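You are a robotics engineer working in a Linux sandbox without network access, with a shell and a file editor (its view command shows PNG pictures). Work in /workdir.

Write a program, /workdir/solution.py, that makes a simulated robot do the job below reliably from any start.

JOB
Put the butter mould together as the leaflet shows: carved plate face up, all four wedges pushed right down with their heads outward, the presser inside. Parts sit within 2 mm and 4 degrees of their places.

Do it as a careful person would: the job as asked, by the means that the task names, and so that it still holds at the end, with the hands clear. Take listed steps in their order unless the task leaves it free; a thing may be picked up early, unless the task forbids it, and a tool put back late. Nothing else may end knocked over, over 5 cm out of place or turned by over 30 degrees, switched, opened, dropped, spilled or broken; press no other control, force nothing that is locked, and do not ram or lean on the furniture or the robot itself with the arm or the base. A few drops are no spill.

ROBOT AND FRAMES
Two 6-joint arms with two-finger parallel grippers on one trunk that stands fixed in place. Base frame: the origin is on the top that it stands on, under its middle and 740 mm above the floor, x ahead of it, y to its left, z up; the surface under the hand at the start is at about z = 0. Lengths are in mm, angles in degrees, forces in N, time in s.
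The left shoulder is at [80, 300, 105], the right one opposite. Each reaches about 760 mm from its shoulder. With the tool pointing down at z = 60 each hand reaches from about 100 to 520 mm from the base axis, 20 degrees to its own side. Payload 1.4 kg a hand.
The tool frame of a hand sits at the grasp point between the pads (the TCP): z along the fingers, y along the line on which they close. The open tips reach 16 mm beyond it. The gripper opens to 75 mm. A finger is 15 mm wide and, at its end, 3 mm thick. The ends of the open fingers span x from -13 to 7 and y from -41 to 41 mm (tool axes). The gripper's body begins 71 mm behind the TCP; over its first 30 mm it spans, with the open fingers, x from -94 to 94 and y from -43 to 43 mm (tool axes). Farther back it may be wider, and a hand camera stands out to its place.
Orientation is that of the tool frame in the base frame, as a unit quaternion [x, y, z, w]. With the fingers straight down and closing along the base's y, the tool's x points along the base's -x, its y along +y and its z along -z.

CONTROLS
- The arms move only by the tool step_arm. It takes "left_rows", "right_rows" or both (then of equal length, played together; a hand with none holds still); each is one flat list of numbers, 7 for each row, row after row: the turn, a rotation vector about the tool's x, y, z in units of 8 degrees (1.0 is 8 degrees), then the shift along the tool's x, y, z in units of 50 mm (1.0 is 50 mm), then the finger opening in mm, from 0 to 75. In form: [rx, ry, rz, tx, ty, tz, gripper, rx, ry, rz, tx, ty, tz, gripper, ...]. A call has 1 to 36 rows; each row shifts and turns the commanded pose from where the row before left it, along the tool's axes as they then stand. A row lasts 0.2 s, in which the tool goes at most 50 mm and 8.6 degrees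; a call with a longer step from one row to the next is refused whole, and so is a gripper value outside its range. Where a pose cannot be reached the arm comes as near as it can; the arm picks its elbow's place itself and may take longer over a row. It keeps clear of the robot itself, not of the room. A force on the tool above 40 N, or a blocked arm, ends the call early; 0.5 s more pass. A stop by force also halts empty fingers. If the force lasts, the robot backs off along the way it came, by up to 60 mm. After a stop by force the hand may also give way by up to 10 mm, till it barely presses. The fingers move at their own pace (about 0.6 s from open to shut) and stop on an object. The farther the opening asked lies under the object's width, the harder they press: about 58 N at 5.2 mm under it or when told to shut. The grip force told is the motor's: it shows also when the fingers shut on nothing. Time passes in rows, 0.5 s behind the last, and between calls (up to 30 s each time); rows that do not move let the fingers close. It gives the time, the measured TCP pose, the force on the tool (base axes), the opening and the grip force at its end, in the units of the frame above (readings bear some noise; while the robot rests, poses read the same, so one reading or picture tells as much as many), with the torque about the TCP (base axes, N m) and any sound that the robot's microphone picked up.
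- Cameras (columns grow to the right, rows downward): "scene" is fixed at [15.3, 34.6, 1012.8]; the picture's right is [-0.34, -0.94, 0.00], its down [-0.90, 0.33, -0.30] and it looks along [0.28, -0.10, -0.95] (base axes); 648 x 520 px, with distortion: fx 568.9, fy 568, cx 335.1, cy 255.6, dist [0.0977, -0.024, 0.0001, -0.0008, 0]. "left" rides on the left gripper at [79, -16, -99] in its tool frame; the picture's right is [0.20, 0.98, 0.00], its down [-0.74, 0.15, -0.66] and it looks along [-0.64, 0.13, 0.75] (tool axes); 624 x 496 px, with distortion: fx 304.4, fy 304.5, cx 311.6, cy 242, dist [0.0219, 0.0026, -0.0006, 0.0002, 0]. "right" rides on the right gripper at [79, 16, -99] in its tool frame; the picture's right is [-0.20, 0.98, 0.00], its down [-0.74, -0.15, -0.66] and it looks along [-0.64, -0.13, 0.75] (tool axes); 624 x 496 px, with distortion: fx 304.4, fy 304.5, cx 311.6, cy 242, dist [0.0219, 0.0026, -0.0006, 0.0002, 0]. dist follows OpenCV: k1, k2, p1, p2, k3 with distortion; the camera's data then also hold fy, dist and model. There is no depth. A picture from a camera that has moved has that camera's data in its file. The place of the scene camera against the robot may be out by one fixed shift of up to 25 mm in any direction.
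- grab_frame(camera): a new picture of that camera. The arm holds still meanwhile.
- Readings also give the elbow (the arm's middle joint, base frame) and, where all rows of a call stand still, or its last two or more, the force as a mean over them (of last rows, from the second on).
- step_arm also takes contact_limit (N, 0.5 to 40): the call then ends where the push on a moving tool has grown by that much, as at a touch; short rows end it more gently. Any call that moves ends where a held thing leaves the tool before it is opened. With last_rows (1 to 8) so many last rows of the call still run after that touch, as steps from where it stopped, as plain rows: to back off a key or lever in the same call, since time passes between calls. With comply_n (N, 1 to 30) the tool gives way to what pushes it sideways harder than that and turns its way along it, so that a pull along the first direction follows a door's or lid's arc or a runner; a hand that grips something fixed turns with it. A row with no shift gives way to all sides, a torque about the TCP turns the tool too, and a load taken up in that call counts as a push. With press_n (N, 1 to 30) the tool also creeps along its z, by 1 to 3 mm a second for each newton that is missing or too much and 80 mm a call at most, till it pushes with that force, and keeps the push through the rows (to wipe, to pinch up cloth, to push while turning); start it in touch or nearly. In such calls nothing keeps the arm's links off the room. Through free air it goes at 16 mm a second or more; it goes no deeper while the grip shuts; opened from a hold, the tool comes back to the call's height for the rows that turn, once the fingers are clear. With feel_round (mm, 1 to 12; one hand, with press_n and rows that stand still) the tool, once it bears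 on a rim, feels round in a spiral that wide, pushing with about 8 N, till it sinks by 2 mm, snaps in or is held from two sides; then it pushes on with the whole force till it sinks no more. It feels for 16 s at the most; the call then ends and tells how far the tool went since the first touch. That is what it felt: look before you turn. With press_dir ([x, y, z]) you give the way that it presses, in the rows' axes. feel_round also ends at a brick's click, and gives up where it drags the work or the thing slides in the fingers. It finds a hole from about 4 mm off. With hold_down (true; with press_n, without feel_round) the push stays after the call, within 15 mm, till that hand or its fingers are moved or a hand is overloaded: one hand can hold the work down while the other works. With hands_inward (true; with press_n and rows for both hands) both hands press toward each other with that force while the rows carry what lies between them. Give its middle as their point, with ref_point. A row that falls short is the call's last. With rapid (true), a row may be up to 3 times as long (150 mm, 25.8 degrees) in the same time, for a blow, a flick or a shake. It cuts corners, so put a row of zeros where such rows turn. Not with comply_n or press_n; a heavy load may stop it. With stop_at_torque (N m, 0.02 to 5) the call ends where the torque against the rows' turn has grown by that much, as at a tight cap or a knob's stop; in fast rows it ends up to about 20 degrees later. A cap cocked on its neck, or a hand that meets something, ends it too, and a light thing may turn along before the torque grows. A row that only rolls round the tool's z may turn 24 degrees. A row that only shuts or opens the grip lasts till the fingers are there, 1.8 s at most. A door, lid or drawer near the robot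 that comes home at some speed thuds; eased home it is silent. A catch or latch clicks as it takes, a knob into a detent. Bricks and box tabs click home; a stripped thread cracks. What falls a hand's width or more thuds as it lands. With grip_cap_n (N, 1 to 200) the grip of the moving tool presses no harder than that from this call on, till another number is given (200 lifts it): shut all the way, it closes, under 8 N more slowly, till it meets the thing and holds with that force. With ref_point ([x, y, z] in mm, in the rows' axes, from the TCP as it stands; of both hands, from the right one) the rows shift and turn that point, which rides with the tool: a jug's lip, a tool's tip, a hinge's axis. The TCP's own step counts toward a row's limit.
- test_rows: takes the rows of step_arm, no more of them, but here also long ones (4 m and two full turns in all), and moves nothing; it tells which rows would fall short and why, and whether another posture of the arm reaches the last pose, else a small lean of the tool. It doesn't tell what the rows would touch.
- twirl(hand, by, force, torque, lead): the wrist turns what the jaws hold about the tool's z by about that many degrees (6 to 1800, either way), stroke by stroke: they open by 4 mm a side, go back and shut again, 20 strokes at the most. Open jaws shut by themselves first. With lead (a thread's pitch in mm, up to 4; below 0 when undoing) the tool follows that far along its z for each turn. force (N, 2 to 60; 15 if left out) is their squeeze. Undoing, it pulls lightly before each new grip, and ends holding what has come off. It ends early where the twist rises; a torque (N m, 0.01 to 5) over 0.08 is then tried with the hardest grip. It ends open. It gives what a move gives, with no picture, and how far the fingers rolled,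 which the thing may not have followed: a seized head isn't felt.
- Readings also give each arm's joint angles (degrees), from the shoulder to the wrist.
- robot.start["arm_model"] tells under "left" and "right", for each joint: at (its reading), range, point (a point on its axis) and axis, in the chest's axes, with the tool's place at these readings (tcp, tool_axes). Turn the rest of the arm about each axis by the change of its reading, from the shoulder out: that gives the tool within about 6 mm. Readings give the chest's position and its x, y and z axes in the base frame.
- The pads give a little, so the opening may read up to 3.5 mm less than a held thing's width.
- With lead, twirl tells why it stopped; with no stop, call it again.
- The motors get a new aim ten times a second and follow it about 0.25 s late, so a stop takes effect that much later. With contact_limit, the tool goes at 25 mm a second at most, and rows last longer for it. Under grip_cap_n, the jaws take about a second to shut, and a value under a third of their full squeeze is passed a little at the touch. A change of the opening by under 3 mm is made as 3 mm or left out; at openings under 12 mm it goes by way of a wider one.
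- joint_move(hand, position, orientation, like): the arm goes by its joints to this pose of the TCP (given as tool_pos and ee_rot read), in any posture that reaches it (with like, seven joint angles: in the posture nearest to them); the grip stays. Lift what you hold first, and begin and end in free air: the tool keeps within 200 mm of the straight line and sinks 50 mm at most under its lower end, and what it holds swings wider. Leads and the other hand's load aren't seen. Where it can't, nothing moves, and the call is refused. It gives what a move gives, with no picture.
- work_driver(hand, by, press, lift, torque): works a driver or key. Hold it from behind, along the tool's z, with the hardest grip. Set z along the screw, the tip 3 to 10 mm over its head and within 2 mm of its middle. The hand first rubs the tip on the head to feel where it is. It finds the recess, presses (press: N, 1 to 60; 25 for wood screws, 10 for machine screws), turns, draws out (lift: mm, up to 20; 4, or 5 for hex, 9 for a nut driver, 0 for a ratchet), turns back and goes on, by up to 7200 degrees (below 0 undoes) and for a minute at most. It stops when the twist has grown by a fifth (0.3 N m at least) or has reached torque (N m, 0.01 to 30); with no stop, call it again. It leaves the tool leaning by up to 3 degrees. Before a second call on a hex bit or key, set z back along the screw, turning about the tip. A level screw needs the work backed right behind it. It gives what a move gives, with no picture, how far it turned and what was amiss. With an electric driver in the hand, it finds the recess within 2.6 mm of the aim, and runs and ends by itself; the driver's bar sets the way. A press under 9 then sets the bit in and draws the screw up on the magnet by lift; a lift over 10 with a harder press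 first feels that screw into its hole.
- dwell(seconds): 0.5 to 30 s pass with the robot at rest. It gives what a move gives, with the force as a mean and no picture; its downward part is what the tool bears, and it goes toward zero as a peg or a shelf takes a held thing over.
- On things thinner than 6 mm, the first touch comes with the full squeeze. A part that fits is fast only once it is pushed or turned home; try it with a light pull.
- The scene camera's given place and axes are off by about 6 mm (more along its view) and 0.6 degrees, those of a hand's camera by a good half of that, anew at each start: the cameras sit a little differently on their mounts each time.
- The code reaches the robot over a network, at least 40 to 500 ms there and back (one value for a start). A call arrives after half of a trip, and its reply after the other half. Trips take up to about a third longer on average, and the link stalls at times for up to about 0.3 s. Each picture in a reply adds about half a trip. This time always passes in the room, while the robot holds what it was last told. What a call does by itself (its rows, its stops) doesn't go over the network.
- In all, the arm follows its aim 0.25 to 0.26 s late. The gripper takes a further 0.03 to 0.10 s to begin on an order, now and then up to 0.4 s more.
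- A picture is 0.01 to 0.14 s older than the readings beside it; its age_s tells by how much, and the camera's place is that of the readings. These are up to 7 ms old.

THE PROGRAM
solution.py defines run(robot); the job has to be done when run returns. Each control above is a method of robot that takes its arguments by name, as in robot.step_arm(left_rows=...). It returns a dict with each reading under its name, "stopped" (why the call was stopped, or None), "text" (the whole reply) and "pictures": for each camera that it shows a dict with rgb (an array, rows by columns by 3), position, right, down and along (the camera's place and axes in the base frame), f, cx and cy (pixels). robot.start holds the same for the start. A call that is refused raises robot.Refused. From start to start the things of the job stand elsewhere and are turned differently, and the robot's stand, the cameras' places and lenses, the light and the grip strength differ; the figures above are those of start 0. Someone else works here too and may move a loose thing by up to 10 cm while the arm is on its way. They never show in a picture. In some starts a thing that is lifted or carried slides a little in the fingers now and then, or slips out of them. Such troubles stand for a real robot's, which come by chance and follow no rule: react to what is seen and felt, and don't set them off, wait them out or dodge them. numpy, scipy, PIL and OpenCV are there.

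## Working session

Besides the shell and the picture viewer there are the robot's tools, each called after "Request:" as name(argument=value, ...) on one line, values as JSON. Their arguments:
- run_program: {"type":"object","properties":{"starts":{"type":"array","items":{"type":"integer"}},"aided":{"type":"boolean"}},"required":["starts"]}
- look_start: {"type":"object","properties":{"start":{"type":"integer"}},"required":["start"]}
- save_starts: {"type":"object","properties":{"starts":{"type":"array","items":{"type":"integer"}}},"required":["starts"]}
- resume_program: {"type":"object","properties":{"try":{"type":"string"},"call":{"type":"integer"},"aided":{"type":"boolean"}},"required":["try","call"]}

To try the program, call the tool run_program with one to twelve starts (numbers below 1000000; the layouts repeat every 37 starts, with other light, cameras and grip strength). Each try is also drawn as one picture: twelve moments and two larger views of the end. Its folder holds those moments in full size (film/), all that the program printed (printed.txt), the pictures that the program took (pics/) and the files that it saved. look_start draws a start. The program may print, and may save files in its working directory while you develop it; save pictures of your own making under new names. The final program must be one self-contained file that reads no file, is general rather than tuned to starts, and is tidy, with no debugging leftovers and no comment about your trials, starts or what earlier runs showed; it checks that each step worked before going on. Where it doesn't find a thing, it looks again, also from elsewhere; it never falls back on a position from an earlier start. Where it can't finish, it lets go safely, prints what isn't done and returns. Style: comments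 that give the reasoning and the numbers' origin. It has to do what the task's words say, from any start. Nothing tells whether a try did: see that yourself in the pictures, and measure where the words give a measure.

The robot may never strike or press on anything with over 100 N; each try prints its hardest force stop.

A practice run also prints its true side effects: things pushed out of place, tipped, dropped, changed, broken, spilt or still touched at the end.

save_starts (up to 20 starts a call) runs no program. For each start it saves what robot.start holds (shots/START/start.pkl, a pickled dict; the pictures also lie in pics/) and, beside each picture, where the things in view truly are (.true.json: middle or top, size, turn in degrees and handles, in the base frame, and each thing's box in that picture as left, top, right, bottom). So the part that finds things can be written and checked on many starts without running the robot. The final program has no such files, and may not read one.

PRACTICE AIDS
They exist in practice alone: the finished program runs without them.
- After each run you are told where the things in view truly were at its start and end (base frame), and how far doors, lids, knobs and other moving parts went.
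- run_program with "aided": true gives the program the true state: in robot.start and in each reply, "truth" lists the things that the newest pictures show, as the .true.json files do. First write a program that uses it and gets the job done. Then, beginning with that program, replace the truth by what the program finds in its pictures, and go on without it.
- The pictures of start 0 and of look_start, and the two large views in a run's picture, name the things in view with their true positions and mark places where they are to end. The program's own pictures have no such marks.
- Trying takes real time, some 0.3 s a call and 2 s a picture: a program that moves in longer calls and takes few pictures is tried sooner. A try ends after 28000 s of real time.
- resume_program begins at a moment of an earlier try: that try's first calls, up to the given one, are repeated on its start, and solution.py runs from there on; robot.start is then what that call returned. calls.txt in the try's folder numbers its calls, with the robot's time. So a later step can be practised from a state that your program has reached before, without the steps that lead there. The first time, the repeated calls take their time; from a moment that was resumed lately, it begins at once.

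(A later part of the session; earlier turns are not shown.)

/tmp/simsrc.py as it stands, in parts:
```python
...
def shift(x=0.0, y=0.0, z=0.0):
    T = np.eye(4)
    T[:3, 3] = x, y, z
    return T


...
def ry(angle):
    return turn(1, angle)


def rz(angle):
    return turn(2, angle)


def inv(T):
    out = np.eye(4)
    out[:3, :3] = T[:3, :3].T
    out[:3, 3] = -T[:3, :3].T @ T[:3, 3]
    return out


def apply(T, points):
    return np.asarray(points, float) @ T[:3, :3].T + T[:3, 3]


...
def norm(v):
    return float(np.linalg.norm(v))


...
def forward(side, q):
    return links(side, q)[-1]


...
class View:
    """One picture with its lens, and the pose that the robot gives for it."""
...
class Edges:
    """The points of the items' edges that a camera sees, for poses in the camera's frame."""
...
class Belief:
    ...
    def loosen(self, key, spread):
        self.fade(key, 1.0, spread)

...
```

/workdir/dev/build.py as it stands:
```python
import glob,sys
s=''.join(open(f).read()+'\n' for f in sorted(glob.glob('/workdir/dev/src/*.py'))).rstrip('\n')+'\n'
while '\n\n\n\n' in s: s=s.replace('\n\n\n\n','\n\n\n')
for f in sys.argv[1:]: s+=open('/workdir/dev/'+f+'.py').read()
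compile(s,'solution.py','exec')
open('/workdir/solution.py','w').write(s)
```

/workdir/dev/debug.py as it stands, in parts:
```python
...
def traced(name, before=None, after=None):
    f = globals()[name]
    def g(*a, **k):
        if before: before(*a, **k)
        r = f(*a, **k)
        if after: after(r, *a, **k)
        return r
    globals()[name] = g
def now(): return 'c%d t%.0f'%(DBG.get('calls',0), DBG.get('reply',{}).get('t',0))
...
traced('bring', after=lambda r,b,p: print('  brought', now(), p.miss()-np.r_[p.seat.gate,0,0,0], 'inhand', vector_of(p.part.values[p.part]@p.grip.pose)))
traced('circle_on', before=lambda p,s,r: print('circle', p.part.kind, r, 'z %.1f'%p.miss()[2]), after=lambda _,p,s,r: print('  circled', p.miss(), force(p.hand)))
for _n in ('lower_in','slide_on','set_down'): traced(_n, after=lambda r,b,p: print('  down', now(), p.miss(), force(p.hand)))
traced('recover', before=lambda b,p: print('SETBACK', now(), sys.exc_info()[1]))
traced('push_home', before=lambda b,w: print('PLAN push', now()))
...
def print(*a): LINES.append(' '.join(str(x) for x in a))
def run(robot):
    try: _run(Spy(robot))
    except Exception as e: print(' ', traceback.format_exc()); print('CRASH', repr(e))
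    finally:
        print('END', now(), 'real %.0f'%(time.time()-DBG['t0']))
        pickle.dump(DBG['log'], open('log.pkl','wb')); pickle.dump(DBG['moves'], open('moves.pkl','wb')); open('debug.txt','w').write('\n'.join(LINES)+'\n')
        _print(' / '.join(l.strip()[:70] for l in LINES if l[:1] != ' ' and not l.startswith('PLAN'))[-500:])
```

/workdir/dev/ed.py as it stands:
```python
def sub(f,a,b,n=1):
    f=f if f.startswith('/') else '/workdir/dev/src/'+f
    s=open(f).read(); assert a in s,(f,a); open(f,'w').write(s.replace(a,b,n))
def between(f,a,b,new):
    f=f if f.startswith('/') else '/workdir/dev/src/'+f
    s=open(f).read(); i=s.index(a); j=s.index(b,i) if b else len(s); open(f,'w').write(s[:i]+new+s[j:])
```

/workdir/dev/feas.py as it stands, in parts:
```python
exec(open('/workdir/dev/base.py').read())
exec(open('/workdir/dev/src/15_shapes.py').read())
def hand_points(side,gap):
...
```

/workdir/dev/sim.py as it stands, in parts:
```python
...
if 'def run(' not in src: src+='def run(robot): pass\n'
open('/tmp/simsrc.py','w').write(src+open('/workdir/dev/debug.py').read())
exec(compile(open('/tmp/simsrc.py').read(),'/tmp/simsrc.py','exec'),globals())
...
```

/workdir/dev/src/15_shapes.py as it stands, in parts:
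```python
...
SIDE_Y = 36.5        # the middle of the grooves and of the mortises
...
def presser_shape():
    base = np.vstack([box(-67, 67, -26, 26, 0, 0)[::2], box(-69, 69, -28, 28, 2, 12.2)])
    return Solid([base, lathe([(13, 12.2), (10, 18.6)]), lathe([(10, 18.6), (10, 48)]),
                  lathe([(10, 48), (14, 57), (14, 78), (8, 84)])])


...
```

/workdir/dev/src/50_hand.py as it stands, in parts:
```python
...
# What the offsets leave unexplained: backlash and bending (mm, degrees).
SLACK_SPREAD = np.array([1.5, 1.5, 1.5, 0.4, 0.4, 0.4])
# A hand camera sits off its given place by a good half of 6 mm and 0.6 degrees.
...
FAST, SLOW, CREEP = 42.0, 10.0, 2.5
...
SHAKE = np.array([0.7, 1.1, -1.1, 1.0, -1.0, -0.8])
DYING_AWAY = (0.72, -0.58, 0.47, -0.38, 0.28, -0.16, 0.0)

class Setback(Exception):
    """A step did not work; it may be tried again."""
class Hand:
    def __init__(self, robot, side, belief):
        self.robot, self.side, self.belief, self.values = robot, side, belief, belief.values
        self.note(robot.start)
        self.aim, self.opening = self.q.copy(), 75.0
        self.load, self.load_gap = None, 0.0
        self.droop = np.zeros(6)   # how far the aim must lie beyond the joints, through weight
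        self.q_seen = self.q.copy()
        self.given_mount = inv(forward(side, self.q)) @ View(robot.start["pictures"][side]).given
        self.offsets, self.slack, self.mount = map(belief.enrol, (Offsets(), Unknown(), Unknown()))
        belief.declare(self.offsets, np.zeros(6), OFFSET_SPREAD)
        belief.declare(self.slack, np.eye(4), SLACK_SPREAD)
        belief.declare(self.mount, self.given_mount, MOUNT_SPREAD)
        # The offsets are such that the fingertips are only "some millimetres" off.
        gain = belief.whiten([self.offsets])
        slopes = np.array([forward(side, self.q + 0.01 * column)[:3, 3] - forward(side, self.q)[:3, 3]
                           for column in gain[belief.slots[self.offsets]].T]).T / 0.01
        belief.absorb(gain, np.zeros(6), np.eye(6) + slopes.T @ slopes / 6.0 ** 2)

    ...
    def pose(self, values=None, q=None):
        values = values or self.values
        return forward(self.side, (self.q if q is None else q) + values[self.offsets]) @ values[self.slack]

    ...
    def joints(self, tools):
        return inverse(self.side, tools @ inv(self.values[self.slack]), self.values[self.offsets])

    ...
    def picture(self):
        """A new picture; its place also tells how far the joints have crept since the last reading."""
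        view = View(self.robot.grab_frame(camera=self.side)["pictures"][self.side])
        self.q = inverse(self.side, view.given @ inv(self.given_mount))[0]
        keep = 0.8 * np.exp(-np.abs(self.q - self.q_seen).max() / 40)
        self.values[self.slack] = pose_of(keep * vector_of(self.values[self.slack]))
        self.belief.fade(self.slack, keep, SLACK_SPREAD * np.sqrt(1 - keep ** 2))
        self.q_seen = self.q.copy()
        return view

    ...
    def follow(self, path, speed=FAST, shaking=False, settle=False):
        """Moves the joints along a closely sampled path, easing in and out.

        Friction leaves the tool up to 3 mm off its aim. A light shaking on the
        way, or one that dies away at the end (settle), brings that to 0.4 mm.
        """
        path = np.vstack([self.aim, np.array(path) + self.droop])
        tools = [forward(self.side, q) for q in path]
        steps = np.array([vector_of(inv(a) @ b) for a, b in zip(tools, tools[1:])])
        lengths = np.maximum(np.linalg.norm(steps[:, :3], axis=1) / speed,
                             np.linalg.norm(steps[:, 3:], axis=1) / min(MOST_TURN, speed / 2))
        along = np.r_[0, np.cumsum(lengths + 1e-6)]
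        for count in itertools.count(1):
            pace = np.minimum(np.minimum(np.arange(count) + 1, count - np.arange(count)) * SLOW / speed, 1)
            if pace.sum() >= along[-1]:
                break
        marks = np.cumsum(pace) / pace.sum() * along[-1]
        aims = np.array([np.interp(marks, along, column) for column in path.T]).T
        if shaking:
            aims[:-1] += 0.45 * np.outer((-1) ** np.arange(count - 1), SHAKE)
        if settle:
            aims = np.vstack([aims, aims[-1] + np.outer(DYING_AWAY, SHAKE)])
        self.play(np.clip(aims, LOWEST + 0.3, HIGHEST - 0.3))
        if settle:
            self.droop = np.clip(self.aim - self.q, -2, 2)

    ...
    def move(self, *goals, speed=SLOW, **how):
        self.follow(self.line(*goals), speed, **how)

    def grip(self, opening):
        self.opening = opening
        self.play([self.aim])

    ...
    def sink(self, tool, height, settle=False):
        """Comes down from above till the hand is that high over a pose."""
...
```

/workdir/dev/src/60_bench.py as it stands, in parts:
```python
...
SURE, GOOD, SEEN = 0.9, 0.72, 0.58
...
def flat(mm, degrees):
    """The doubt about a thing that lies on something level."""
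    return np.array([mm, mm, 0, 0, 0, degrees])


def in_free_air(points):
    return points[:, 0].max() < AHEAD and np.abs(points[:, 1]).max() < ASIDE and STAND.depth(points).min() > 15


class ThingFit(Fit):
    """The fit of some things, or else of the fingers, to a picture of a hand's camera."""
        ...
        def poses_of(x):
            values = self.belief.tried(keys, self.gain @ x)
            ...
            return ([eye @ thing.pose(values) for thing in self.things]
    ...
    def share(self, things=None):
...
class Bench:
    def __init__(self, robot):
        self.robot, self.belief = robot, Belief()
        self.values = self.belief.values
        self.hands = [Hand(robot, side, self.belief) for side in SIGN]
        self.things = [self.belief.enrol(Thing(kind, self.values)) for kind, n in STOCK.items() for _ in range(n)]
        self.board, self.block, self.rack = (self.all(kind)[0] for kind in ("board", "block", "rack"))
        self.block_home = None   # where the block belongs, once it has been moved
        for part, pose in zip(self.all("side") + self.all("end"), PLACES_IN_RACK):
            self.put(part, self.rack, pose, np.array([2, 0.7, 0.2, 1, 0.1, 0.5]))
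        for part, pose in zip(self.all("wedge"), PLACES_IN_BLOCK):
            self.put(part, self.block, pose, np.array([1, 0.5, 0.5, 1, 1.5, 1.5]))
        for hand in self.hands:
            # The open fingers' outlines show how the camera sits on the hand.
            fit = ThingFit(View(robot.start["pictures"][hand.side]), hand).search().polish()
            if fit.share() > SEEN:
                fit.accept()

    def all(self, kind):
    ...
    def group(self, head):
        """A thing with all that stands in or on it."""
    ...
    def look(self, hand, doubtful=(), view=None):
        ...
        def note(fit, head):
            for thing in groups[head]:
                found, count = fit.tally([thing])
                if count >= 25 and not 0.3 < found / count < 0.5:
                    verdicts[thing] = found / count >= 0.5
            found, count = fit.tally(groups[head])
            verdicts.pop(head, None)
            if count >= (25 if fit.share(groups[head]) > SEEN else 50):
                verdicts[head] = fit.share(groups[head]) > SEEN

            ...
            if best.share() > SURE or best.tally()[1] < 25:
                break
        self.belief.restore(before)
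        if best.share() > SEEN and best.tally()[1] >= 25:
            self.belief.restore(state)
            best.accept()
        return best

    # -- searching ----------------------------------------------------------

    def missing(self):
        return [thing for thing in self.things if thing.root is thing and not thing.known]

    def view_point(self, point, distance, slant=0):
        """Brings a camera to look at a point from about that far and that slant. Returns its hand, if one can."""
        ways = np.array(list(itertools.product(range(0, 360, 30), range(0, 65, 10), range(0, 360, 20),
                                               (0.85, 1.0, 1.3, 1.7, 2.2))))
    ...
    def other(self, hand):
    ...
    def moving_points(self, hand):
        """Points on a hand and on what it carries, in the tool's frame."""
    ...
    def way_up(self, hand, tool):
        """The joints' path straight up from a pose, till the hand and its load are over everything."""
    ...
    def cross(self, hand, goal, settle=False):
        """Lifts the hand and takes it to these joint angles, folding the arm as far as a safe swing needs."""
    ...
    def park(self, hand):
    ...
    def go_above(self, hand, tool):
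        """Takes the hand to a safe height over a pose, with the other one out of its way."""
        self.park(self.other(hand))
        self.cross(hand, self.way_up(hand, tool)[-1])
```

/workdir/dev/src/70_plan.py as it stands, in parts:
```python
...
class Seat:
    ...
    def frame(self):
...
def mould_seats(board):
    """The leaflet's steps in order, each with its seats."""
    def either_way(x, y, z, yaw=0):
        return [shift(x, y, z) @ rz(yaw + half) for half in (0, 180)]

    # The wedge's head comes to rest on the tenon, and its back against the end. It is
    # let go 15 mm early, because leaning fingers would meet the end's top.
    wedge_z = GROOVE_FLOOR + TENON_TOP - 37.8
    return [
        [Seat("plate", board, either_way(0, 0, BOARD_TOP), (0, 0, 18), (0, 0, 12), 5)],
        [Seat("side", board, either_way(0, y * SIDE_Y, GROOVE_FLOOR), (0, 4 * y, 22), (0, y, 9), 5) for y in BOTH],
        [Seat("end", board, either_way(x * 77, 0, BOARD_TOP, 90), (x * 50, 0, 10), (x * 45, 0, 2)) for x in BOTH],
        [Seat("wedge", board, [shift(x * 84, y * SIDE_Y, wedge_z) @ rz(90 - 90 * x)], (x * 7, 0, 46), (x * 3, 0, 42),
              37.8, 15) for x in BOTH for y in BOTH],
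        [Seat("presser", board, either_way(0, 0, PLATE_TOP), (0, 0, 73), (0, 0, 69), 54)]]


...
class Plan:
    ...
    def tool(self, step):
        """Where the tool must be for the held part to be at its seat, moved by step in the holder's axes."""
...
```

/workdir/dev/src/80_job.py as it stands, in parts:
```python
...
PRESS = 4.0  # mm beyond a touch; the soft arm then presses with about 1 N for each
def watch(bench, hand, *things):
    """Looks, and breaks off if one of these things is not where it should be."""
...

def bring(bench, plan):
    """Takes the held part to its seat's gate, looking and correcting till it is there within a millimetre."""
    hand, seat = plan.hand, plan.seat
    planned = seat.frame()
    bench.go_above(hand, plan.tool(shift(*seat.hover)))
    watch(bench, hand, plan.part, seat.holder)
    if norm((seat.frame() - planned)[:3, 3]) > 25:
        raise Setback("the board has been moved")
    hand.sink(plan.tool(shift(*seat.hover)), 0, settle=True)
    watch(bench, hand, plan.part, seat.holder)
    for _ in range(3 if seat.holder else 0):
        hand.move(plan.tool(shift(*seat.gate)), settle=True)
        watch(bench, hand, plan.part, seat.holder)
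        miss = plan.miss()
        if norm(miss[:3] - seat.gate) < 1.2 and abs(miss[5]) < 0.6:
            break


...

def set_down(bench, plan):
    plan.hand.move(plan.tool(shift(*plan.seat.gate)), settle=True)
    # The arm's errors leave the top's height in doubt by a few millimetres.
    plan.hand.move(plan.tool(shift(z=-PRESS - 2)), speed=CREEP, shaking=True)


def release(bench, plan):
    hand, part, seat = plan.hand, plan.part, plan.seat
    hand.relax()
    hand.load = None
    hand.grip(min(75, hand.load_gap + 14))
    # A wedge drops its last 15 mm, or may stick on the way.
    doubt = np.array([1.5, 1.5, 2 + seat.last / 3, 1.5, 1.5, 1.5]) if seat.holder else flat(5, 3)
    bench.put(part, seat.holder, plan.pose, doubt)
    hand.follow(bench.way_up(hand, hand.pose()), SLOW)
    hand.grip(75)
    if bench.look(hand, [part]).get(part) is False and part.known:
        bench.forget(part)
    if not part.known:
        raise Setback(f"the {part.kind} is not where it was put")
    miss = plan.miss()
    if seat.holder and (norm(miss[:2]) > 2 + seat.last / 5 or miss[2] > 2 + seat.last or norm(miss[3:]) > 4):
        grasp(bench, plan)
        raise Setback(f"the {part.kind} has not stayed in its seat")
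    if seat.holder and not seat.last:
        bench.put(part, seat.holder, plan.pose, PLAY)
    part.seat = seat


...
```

View /workdir/v/m.jpg

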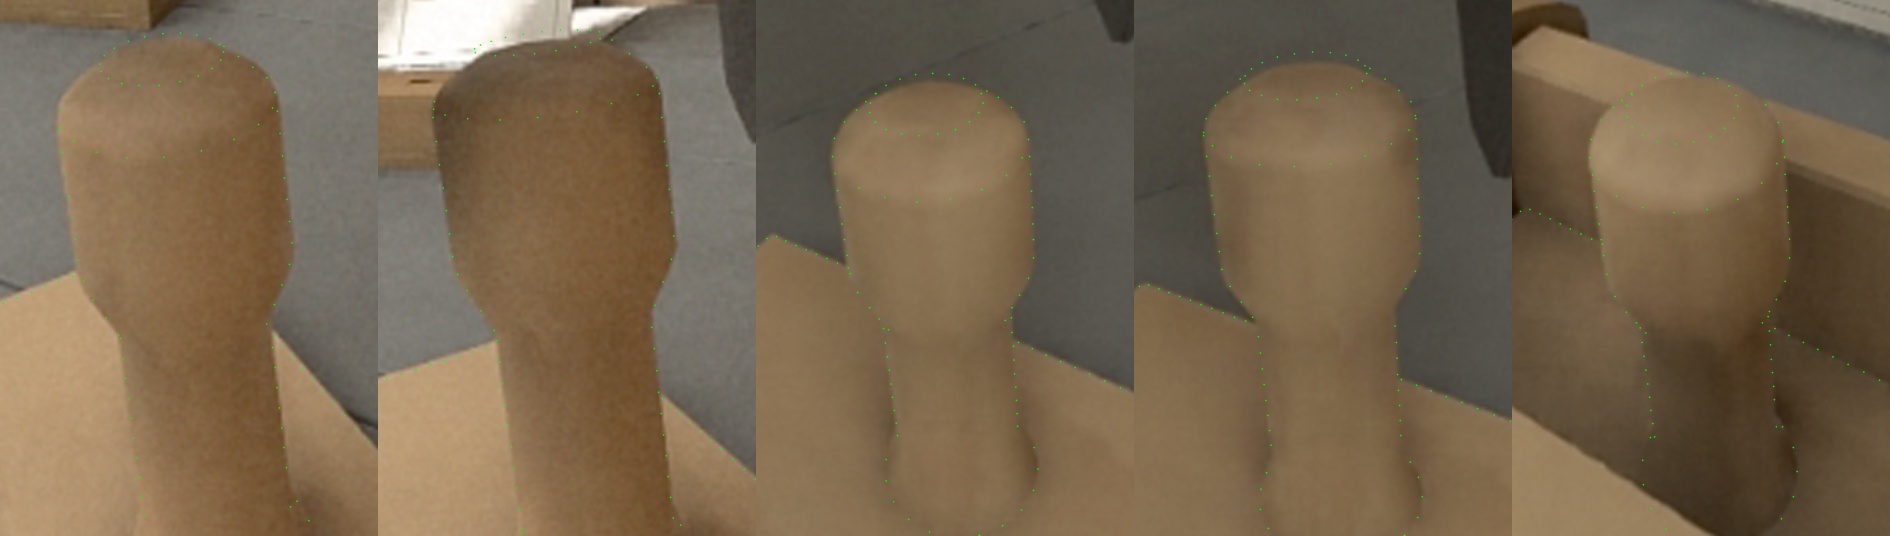

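```bash
cd /workdir/dev; python3 - <<'EOF'
from ed import *
sub('15_shapes.py','(14, 57), (14, 78), (8, 84)]','(14, 57), (14, 77.5), (9, 82), (1, 84)]')
sub('60_bench.py','verdicts[thing] = found / count >= 0.5','verdicts[thing] = bool(found / count >= 0.5)')
sub('60_bench.py','verdicts[head] = fit.share(groups[head]) > SEEN','verdicts[head] = bool(fit.share(groups[head]) > SEEN)')
sub('50_hand.py','SLACK_SPREAD = np.array([1.5, 1.5, 1.5, 0.4, 0.4, 0.4])','SLACK_SPREAD = np.array([2.0, 2.0, 2.0, 0.7, 0.7, 0.7])')
sub('50_hand.py','keep = 0.8 * np.exp(-np.abs(self.q - self.q_seen).max() / 40)','keep = 0.95 * np.exp(-np.abs(self.q - self.q_seen).max() / 50)')
sub('50_hand.py','self.droop = np.clip(self.aim - self.q, -2, 2)','self.droop += 0.7 * (np.clip(self.aim - self.q, -2, 2) - self.droop)')
sub('50_hand.py','DYING_AWAY = (0.72,','DYING_AWAY = (-0.88, 0.72,')
sub('60_bench.py','self.cross(hand, self.way_up(hand, tool)[-1])','self.cross(hand, self.way_up(hand, tool)[-1], settle=True)')
sub('70_plan.py','''[shift(x * 84, y * SIDE_Y, wedge_z) @ rz(90 - 90 * x)], (x * 7, 0, 46), (x * 3, 0, 42),
              37.8, 15)''','''[shift(x * 85, y * SIDE_Y, wedge_z) @ rz(90 - 90 * x)], (x * 6, 0, 46), (x, 0, 42),
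              37.8, 15)''')
sub('60_bench.py','''    # -- searching''','''    def sight(self, hand, q, thing):
        """How many edge points of a thing and its parts a hand would see from these joint angles."""
        now, hand.q = hand.q, q
        fit = ThingFit(hand.lens, hand, self.group(thing), self.group(hand.load))
        edges, hand.q = Edges(hand.lens, fit.items, fit.poses_of(fit.x), 3), now
        return len(edges.points)

    # -- searching''')
sub('50_hand.py','''        self.given_mount = inv(forward(side, self.q)) @ View(robot.start["pictures"][side]).given
''','''        self.lens = View(robot.start["pictures"][side])
        self.given_mount = inv(forward(side, self.q)) @ self.lens.given
''')
sub('60_bench.py','ThingFit(View(robot.start["pictures"][hand.side]), hand)','ThingFit(hand.lens, hand)')
between('80_job.py','def bring(','def set_down','''def size_up(bench, hand, holder, tool):
    """Where the load will hide the holder, looks at that from a little way off first."""
    over = bench.way_up(hand, tool)[-1]
    best, most, points = None, 2 * bench.sight(hand, over, holder), bench.moving_points(hand)
    for angle in range(0, 360, 30) if most < 700 else ():
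        q, room = hand.joints(shift(*apply(rz(angle), (120, 0, 0))) @ hand.pose(q=over))
        if room > 2 and in_free_air(apply(hand.pose(q=q), points)):
            most, best = max((most, best), (bench.sight(hand, q, holder), q), key=lambda option: option[0])
    if best is not None:
        bench.park(bench.other(hand))
        bench.cross(hand, best, settle=True)
        watch(bench, hand, holder)


def bring(bench, plan):
    """Takes the held part to its seat's gate, looking and correcting till it is there within a millimetre."""
    hand, seat = plan.hand, plan.seat
    planned = seat.frame()
    if seat.holder:
        size_up(bench, hand, seat.holder, plan.tool(shift(*seat.hover)))
    bench.go_above(hand, plan.tool(shift(*seat.hover)))
    watch(bench, hand, plan.part, seat.holder)
    if norm((seat.frame() - planned)[:3, 3]) > 25:
        raise Setback("the board has been moved")
    hand.sink(plan.tool(shift(*seat.hover)), 0, settle=True)
    watch(bench, hand, plan.part, seat.holder)
    for _ in range(3 if seat.holder else 0):
        hand.move(plan.tool(shift(*seat.gate)), settle=True)
        watch(bench, hand, plan.part, seat.holder)
        miss = plan.miss()
        if norm(miss[:2] - seat.gate[:2]) < 1 and abs(miss[2] - seat.gate[2]) < 2 and abs(miss[5]) < 0.6:
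            break


def rub(plan, step, reach):
    """Rubs the part to and fro on the rim that it stands on, tipped so that its leading edge can drop in."""
    centre, goals = shift(*plan.pose[:3, 3]), []
    step = shift(*step[:2], plan.miss()[2] - PRESS)
    # A wedge has millimetres of play along its mortise, so it need only go across.
    for angle in (90, 270) if plan.part.kind == "wedge" else (90, 270, 0, 180, 90):
        tipped = centre @ rz(angle) @ shift(reach) @ ry(1.5) @ rz(-angle) @ inv(centre)
        goals.append(plan.tool(step @ tipped))
    plan.hand.move(*goals, plan.tool(step), speed=CREEP, shaking=True)


def lower_in(bench, plan):
    """Lowers the part in short steps; where one gains nothing, the part stands on a rim."""
    hand, seat = plan.hand, plan.seat
    # Friction on the rim bends the soft wrist by up to 10 mm before the part slides at all.
    reaches = [4, 7, 10, 13]
    # Heights are known to about 2 mm, and matter less once the rim is far behind.
    down = seat.last + 2 + seat.rim / 10
    while (height := plan.miss()[2]) > down:
        goal = max(height - (7 if height > seat.rim - 5 else 15), seat.last or -PRESS)
        step = seat.gate * np.clip(goal / seat.gate[2], 0, 1)
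        hand.move(plan.tool(shift(*step[:2], height - 1)), plan.tool(shift(*step[:2], goal)), speed=CREEP, shaking=True)
        if plan.miss()[2] > max(height - 2, down):
            if not reaches:
                raise Setback(f"the {plan.part.kind} does not go in")
            rub(plan, step, reaches.pop(0))
            bench.belief.loosen(seat.holder, flat(1.0, 0.3))
            watch(bench, hand, plan.part, seat.holder)
        if norm(plan.miss()[:2] - step[:2]) > 6:
            raise Setback(f"the {plan.part.kind} has gone down beside its seat")
    if not seat.last:
        hand.move(plan.tool(shift(z=min(height, 3) - PRESS)), speed=CREEP, shaking=True)


def slide_on(bench, plan):
    """Slides an end over both tenons, and then up to the sides' shoulders."""
    out, centre = np.sign(plan.pose[0, 3]), shift(*plan.pose[:3, 3])
    lag = pitch = 0.0
    # The tenons' tips meet the end at 40 mm, and at 24 they are through. It has 1.2 mm of play upward.
    for x in (24, 24, -3, -3, -3, -3):
        left = out * plan.miss()[0]
        if x == 24 and left < 33:
            continue
        plan.hand.move(*(plan.tool(shift(out * (goal - lag), 0, 1) @ centre @ ry(-pitch) @ inv(centre))
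                         for goal in (left - 1, x)), speed=CREEP, shaking=True)
        # The board is loose and may give way, so only a picture tells how far the end has got.
        bench.belief.loosen(bench.board, flat(3.0, 1.0))
        watch(bench, plan.hand, plan.part, bench.board)
        miss = plan.miss()
        if out * miss[0] < 0.8:
            return
        if out * miss[0] > 36 and lag:
            break
        # Friction holds the end back and bends the wrist; the next push makes up for both.
        lag, pitch = min(lag + 0.6 * (out * miss[0] - x), 12), np.clip(pitch + 0.8 * miss[4], -4, 4)
    if out * plan.miss()[0] > 1.8:
        raise Setback("the end does not slide on")


''')
sub('80_job.py','miss[2] > 2 + seat.last or','miss[2] > 2 + seat.rim / 10 + seat.last\n                        or')
sub('80_job.py','''    hand.load = None
    hand.grip(min(75, hand.load_gap + 14))''','''    hand.load = None
    hand.grip(min(75, hand.load_gap + 14))''')
s=open('debug.py').read()
s=s.replace("traced('circle_on', before=lambda p,s,r: print('circle',","traced('rub', before=lambda p,s,r: print('rub',")
s=s.replace("traced('recover'","traced('size_up', after=lambda r,b,h,t,tool: print('  sized up', now(), b.sight(h,b.way_up(h,tool)[-1],t)))\ntraced('recover'")
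open('debug.py','w').write(s)
EOF
python3 build.py debug; python3 dry.py 2; grep sized /tmp/dry/debug.txt | tr '\n' ' '
```

```text
END c204 t316 real 5
t 315.79999999999063
  sized up c8 t18 78   sized up c24 t42 347   sized up c40 t69 405   sized up c56 t97 486   sized up c71 t122 721   sized up c87 t152 644   sized up c103 t173 705   sized up c122 t207 78   sized up c138 t230 129   sized up c189 t297 113 
```

```bash
cd /workdir/dev; python3 - <<'EOF'
from ed import *
sub('80_job.py','''min(lag + 0.6 * (out * miss[0] - x), 12), np.clip(pitch + 0.8 * miss[4], -4, 4)''','''min(lag + 0.6 * (out * miss[0] - x), lag + 5), np.clip(pitch + 0.8 * miss[4], -4, 4)''')
s=open('debug.py').read()
s=s.replace("not l.startswith('PLAN'))[-500:])","not l.startswith('PLAN'))[-330:])").replace("l.strip()[:70]","l.strip()[:60]")
open('debug.py','w').write(s)
EOF
python3 build.py debug
```

```text
(no output)
```

Request:
run_program(starts=[2,3,4,5,9,10], aided=true)

```text
start 2: the program ran to its end; ended at 673 s after 343 calls; force stops 0; side effects: none; picture: runs/016_start2/film.png
truly, at the start (base frame, mm): mould board middle [294.0, 173.0, 12.0], turned 78.0 degrees; carved plate middle [320.0, -100.0, 6.0], turned -93.0 degrees; mould side middle [171.0, 472.0, 43.0], turned -99.0 degrees; arched mould end middle [274.0, 456.0, 46.0], turned -9.0 degrees; wedge middle [433.0, -57.0, 43.0], turned -82.0 degrees; wedge middle [438.0, -95.0, 43.0], turned -82.0 degrees; mould side middle [223.0, 464.0, 43.0], turned -99.0 degrees; arched mould end middle [325.0, 448.0, 46.0], turned -9.0 degrees; wedge middle [443.0, -132.0, 43.0], turned -82.0 degrees; wedge middle [448.0, -170.0, 43.0], turned -82.0 degrees; butter presser middle [255.0, -327.0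, 42.0], turned -121.0 degrees; drying rack middle [248.0, 460.0, 10.0], turned -9.0 degrees; wedge block middle [440.0, -110.0, 15.0], turned -82.0 degrees
truly, at the end (base frame, mm): mould board middle [294.0, 173.0, 12.0], turned 78.0 degrees; carved plate middle [294.0, 173.0, 22.0], turned -101.0 degrees; mould side middle [259.0, 181.0, 46.0], turned 78.0 degrees; arched mould end middle [310.0, 250.0, 54.0], turned -102.0 degrees; wedge middle [278.0, 274.0, 57.0], turned 78.0 degrees; wedge middle [349.0, 259.0, 57.0], turned 78.0 degrees; mould side middle [330.0, 166.0, 46.0], turned -102.0 degrees; arched mould end middle [279.0, 98.0, 54.0], turned -102.0 degrees; wedge middle [311.0, 73.0, 57.0], turned -102.0 degrees; wedge middle [239.0, 88.0, 57.0], turned -102.0 degrees; butter presser middle [296.0, 175.0, 69.0], turned -102.0 degrees; drying rack middle [248.0, 460.0, 10.0], turned -9.0 degrees; wedge block middle [440.0, -110.0, 15.0], turned -82.0 degrees
END c343 t672 real 707

start 3: the program ran to its end; ended at 628 s after 249 calls; force stops 0; side effects: none; picture: runs/016_start3/film.png
truly, at the start (base frame, mm): mould board middle [302.0, 185.0, 12.0], turned 29.0 degrees; carved plate middle [238.0, -60.0, 6.0], turned 55.0 degrees; mould side middle [204.0, 462.0, 43.0], turned -79.0 degrees; arched mould end middle [306.0, 482.0, 46.0], turned 11.0 degrees; wedge middle [554.0, -71.0, 43.0], turned -108.0 degrees; wedge middle [542.0, -107.0, 43.0], turned -108.0 degrees; mould side middle [255.0, 472.0, 43.0], turned -79.0 degrees; arched mould end middle [357.0, 492.0, 46.0], turned 11.0 degrees; wedge middle [530.0, -143.0, 43.0], turned -108.0 degrees; wedge middle [519.0, -179.0, 43.0], turned -108.0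 degrees; butter presser middle [393.0, -288.0, 42.0], turned 93.0 degrees; drying rack middle [280.0, 477.0, 10.0], turned 11.0 degrees; wedge block middle [537.0, -122.0, 15.0], turned -108.0 degrees
truly, at the end (base frame, mm): mould board middle [294.0, 181.0, 12.0], turned 30.0 degrees; carved plate middle [295.0, 181.0, 22.0], turned -150.0 degrees; mould side middle [276.0, 213.0, 46.0], turned -150.0 degrees; arched mould end middle [306.0, 482.0, 46.0], turned 11.0 degrees; wedge middle [554.0, -71.0, 43.0], turned -108.0 degrees; wedge middle [542.0, -107.0, 43.0], turned -108.0 degrees; mould side middle [222.0, 282.0, 16.0], turned 23.0 degrees; arched mould end middle [295.0, 321.0, 60.0], turned 24.0 degrees; wedge middle [530.0, -143.0, 43.0], turned -108.0 degrees; wedge middle [519.0, -179.0, 43.0], turned -108.0 degrees; butter presser middle [393.0, -288.0, 42.0], turned 93.0 degrees; drying rack middle [281.0, 477.0, 10.0], turned 11.0 degrees
ide on / SETBACK c142 t310 the end does not slide on / SETBACK c160 t347 the end does not slide on / SETBACK c178 t385 the end does not slide on / SETBACK c196 t423 the board is not where it was / Not done: stopped in row 17 (left hand): the held thing left / CRASH Setback('the end has left the fingers') / END c249 t628 real 809

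start 4: the program ran to its end; ended at 101 s after 33 calls; force stops 0; side effects: none; picture: runs/016_start4/film.png
truly, at the start (base frame, mm): mould board middle [309.0, -60.0, 12.0], turned -29.0 degrees; carved plate middle [362.0, -331.0, 6.0], turned -110.0 degrees; mould side middle [289.0, 263.0, 43.0], turned -93.0 degrees; arched mould end middle [393.0, 256.0, 46.0], turned -3.0 degrees; wedge middle [457.0, -273.0, 43.0], turned -76.0 degrees; wedge middle [466.0, -310.0, 43.0], turned -76.0 degrees; mould side middle [341.0, 260.0, 43.0], turned -93.0 degrees; arched mould end middle [444.0, 253.0, 46.0], turned -3.0 degrees; wedge middle [475.0, -347.0, 43.0], turned -76.0 degrees; wedge middle [484.0, -384.0, 43.0], turned -76.0 degrees; butter presser middle [332.0, -494.0, 42.0], turned 171.0 degrees; drying rack middle [367.0, 258.0, 10.0], turned -3.0 degrees; wedge block middle [470.0, -325.0, 15.0], turned -76.0 degrees; butter mould leaflet middle [643.0, -90.0, 133.0], turned -91.0 degrees
truly, at the end (base frame, mm): mould board middle [309.0, -60.0, 12.0], turned -29.0 degrees; carved plate middle [357.0, -330.0, 6.0], turned -110.0 degrees; mould side middle [289.0, 263.0, 43.0], turned -93.0 degrees; arched mould end middle [393.0, 256.0, 46.0], turned -3.0 degrees; wedge middle [457.0, -273.0, 43.0], turned -76.0 degrees; wedge middle [466.0, -310.0, 43.0], turned -76.0 degrees; mould side middle [341.0, 260.0, 43.0], turned -93.0 degrees; arched mould end middle [444.0, 253.0, 46.0], turned -3.0 degrees; wedge middle [475.0, -347.0, 43.0], turned -76.0 degrees; wedge middle [484.0, -384.0, 43.0], turned -76.0 degrees; butter presser middle [332.0, -494.0, 42.0], turned 171.0 degrees; drying rack middle [367.0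, 258.0, 10.0], turned -3.0 degrees; wedge block middle [470.0, -325.0, 15.0], turned -76.0 degrees
SETBACK c31 t94 the plate is not where it was / Not done: stopped in row 1 (right hand): the held thing left / CRASH Setback('the plate has left the fingers') / END c33 t101 real 129

start 5: the program ran to its end; ended at 595 s after 345 calls; force stops 0; side effects: none; picture: runs/016_start5/film.png
truly, at the start (base frame, mm): mould board middle [247.0, 363.0, 12.0], turned -98.0 degrees; carved plate middle [389.0, 123.0, 6.0], turned -123.0 degrees; mould side middle [163.0, 680.0, 43.0], turned -101.0 degrees; arched mould end middle [265.0, 660.0, 46.0], turned -11.0 degrees; wedge middle [502.0, 149.0, 43.0], turned -65.0 degrees; wedge middle [518.0, 115.0, 43.0], turned -65.0 degrees; mould side middle [214.0, 670.0, 43.0], turned -101.0 degrees; arched mould end middle [316.0, 651.0, 46.0], turned -11.0 degrees; wedge middle [534.0, 80.0, 43.0], turned -65.0 degrees; wedge middle [550.0, 45.0, 43.0], turned -65.0 degrees; butter presser middle [327.0, -60.0, 42.0], turned 31.0 degrees; butter mould leaflet middle [610.0, 429.0, 133.0], turned -83.0 degrees; wedge block middle [525.0, 100.0, 15.0], turned -65.0 degrees; drying rack middle [240.0, 665.0, 10.0], turned -11.0 degrees
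truly, at the end (base frame, mm): mould board middle [247.0, 363.0, 12.0], turned -98.0 degrees; mould side middle [283.0, 358.0, 46.0], turned -98.0 degrees; arched mould end middle [237.0, 286.0, 54.0], turned -98.0 degrees; wedge middle [199.0, 274.0, 57.0], turned -98.0 degrees; wedge middle [271.0, 264.0, 57.0], turned -98.0 degrees; mould side middle [211.0, 368.0, 46.0], turned -98.0 degrees; arched mould end middle [258.0, 440.0, 54.0], turned -98.0 degrees; wedge middle [224.0, 462.0, 57.0], turned 82.0 degrees; wedge middle [296.0, 452.0, 57.0], turned 82.0 degrees; butter presser middle [248.0, 362.0, 69.0], turned 82.0 degrees; drying rack middle [239.0, 665.0, 10.0], turned -11.0 degrees; butter mould leaflet middle [610.0, 429.0, 133.0], turned -83.0 degrees
END c345 t595 real 700

start 9: the program ran to its end; ended at 690 s after 392 calls; force stops 0; side effects: none; picture: runs/016_start9/film.png
truly, at the start (base frame, mm): mould board middle [294.0, 143.0, 12.0], turned 26.0 degrees; carved plate middle [193.0, -85.0, 6.0], turned 152.0 degrees; mould side middle [236.0, 419.0, 43.0], turned -90.0 degrees; arched mould end middle [340.0, 419.0, 46.0], turned 0.0 degrees; wedge middle [417.0, -45.0, 43.0], turned -68.0 degrees; wedge middle [431.0, -80.0, 43.0], turned -68.0 degrees; mould side middle [288.0, 419.0, 43.0], turned -90.0 degrees; arched mould end middle [392.0, 419.0, 46.0], turned 0.0 degrees; wedge middle [445.0, -115.0, 43.0], turned -68.0 degrees; wedge middle [459.0, -150.0, 43.0], turned -68.0 degrees; butter presser middle [307.0, -282.0, 42.0], turned 155.0 degrees; drying rack middle [314.0, 419.0, 10.0], turned 0.0 degrees; wedge block middle [437.0, -94.0, 15.0], turned -68.0 degrees
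truly, at the end (base frame, mm): mould board middle [294.0, 143.0, 12.0], turned 26.0 degrees; carved plate middle [293.0, 143.0, 22.0], turned -154.0 degrees; mould side middle [310.0, 110.0, 46.0], turned -154.0 degrees; arched mould end middle [224.0, 108.0, 54.0], turned -154.0 degrees; wedge middle [363.0, 217.0, 57.0], turned 26.0 degrees; wedge middle [192.0, 133.0, 57.0], turned -154.0 degrees; mould side middle [277.0, 175.0, 46.0], turned -154.0 degrees; arched mould end middle [363.0, 177.0, 54.0], turned -153.0 degrees; wedge middle [395.0, 152.0, 57.0], turned 26.0 degrees; wedge middle [225.0, 67.0, 57.0], turned -153.0 degrees; butter presser middle [295.0, 143.0, 69.0], turned -153.0 degrees; drying rack middle [313.0, 419.0, 10.0], turned 0.0 degrees
END c392 t690 real 787

start 10: the program ran to its end; ended at 560 s after 327 calls; force stops 0; side effects: none; picture: runs/016_start10/film.png
truly, at the start (base frame, mm): mould board middle [343.0, 200.0, 12.0], turned -115.0 degrees; carved plate middle [292.0, -90.0, 6.0], turned -175.0 degrees; mould side middle [194.0, 469.0, 43.0], turned -84.0 degrees; arched mould end middle [297.0, 480.0, 46.0], turned 6.0 degrees; wedge middle [439.0, -86.0, 43.0], turned -80.0 degrees; wedge middle [445.0, -123.0, 43.0], turned -80.0 degrees; mould side middle [245.0, 474.0, 43.0], turned -84.0 degrees; arched mould end middle [349.0, 486.0, 46.0], turned 6.0 degrees; wedge middle [452.0, -160.0, 43.0], turned -80.0 degrees; wedge middle [459.0, -198.0, 43.0], turned -80.0 degrees; butter presser middle [512.0, -321.0, 42.0], turned -148.0 degrees; drying rack middle [271.0, 477.0, 10.0], turned 6.0 degrees; wedge block middle [448.0, -138.0, 15.0], turned -80.0 degrees
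truly, at the end (base frame, mm): mould board middle [343.0, 200.0, 12.0], turned -115.0 degrees; carved plate middle [343.0, 199.0, 22.0], turned -114.0 degrees; mould side middle [310.0, 214.0, 46.0], turned 65.0 degrees; arched mould end middle [310.0, 128.0, 54.0], turned -115.0 degrees; wedge middle [349.0, 301.0, 57.0], turned 65.0 degrees; wedge middle [415.0, 270.0, 57.0], turned 65.0 degrees; mould side middle [376.0, 184.0, 46.0], turned -115.0 degrees; arched mould end middle [375.0, 270.0, 54.0], turned -115.0 degrees; wedge middle [337.0, 97.0, 57.0], turned -114.0 degrees; wedge middle [270.0, 128.0, 57.0], turned -115.0 degrees; butter presser middle [344.0, 199.0, 69.0], turned -115.0 degrees; drying rack middle [271.0, 477.0, 10.0], turned 6.0 degrees; wedge block middle [447.0, -138.0, 15.0], turned -80.0 degrees
END c327 t560 real 659
```

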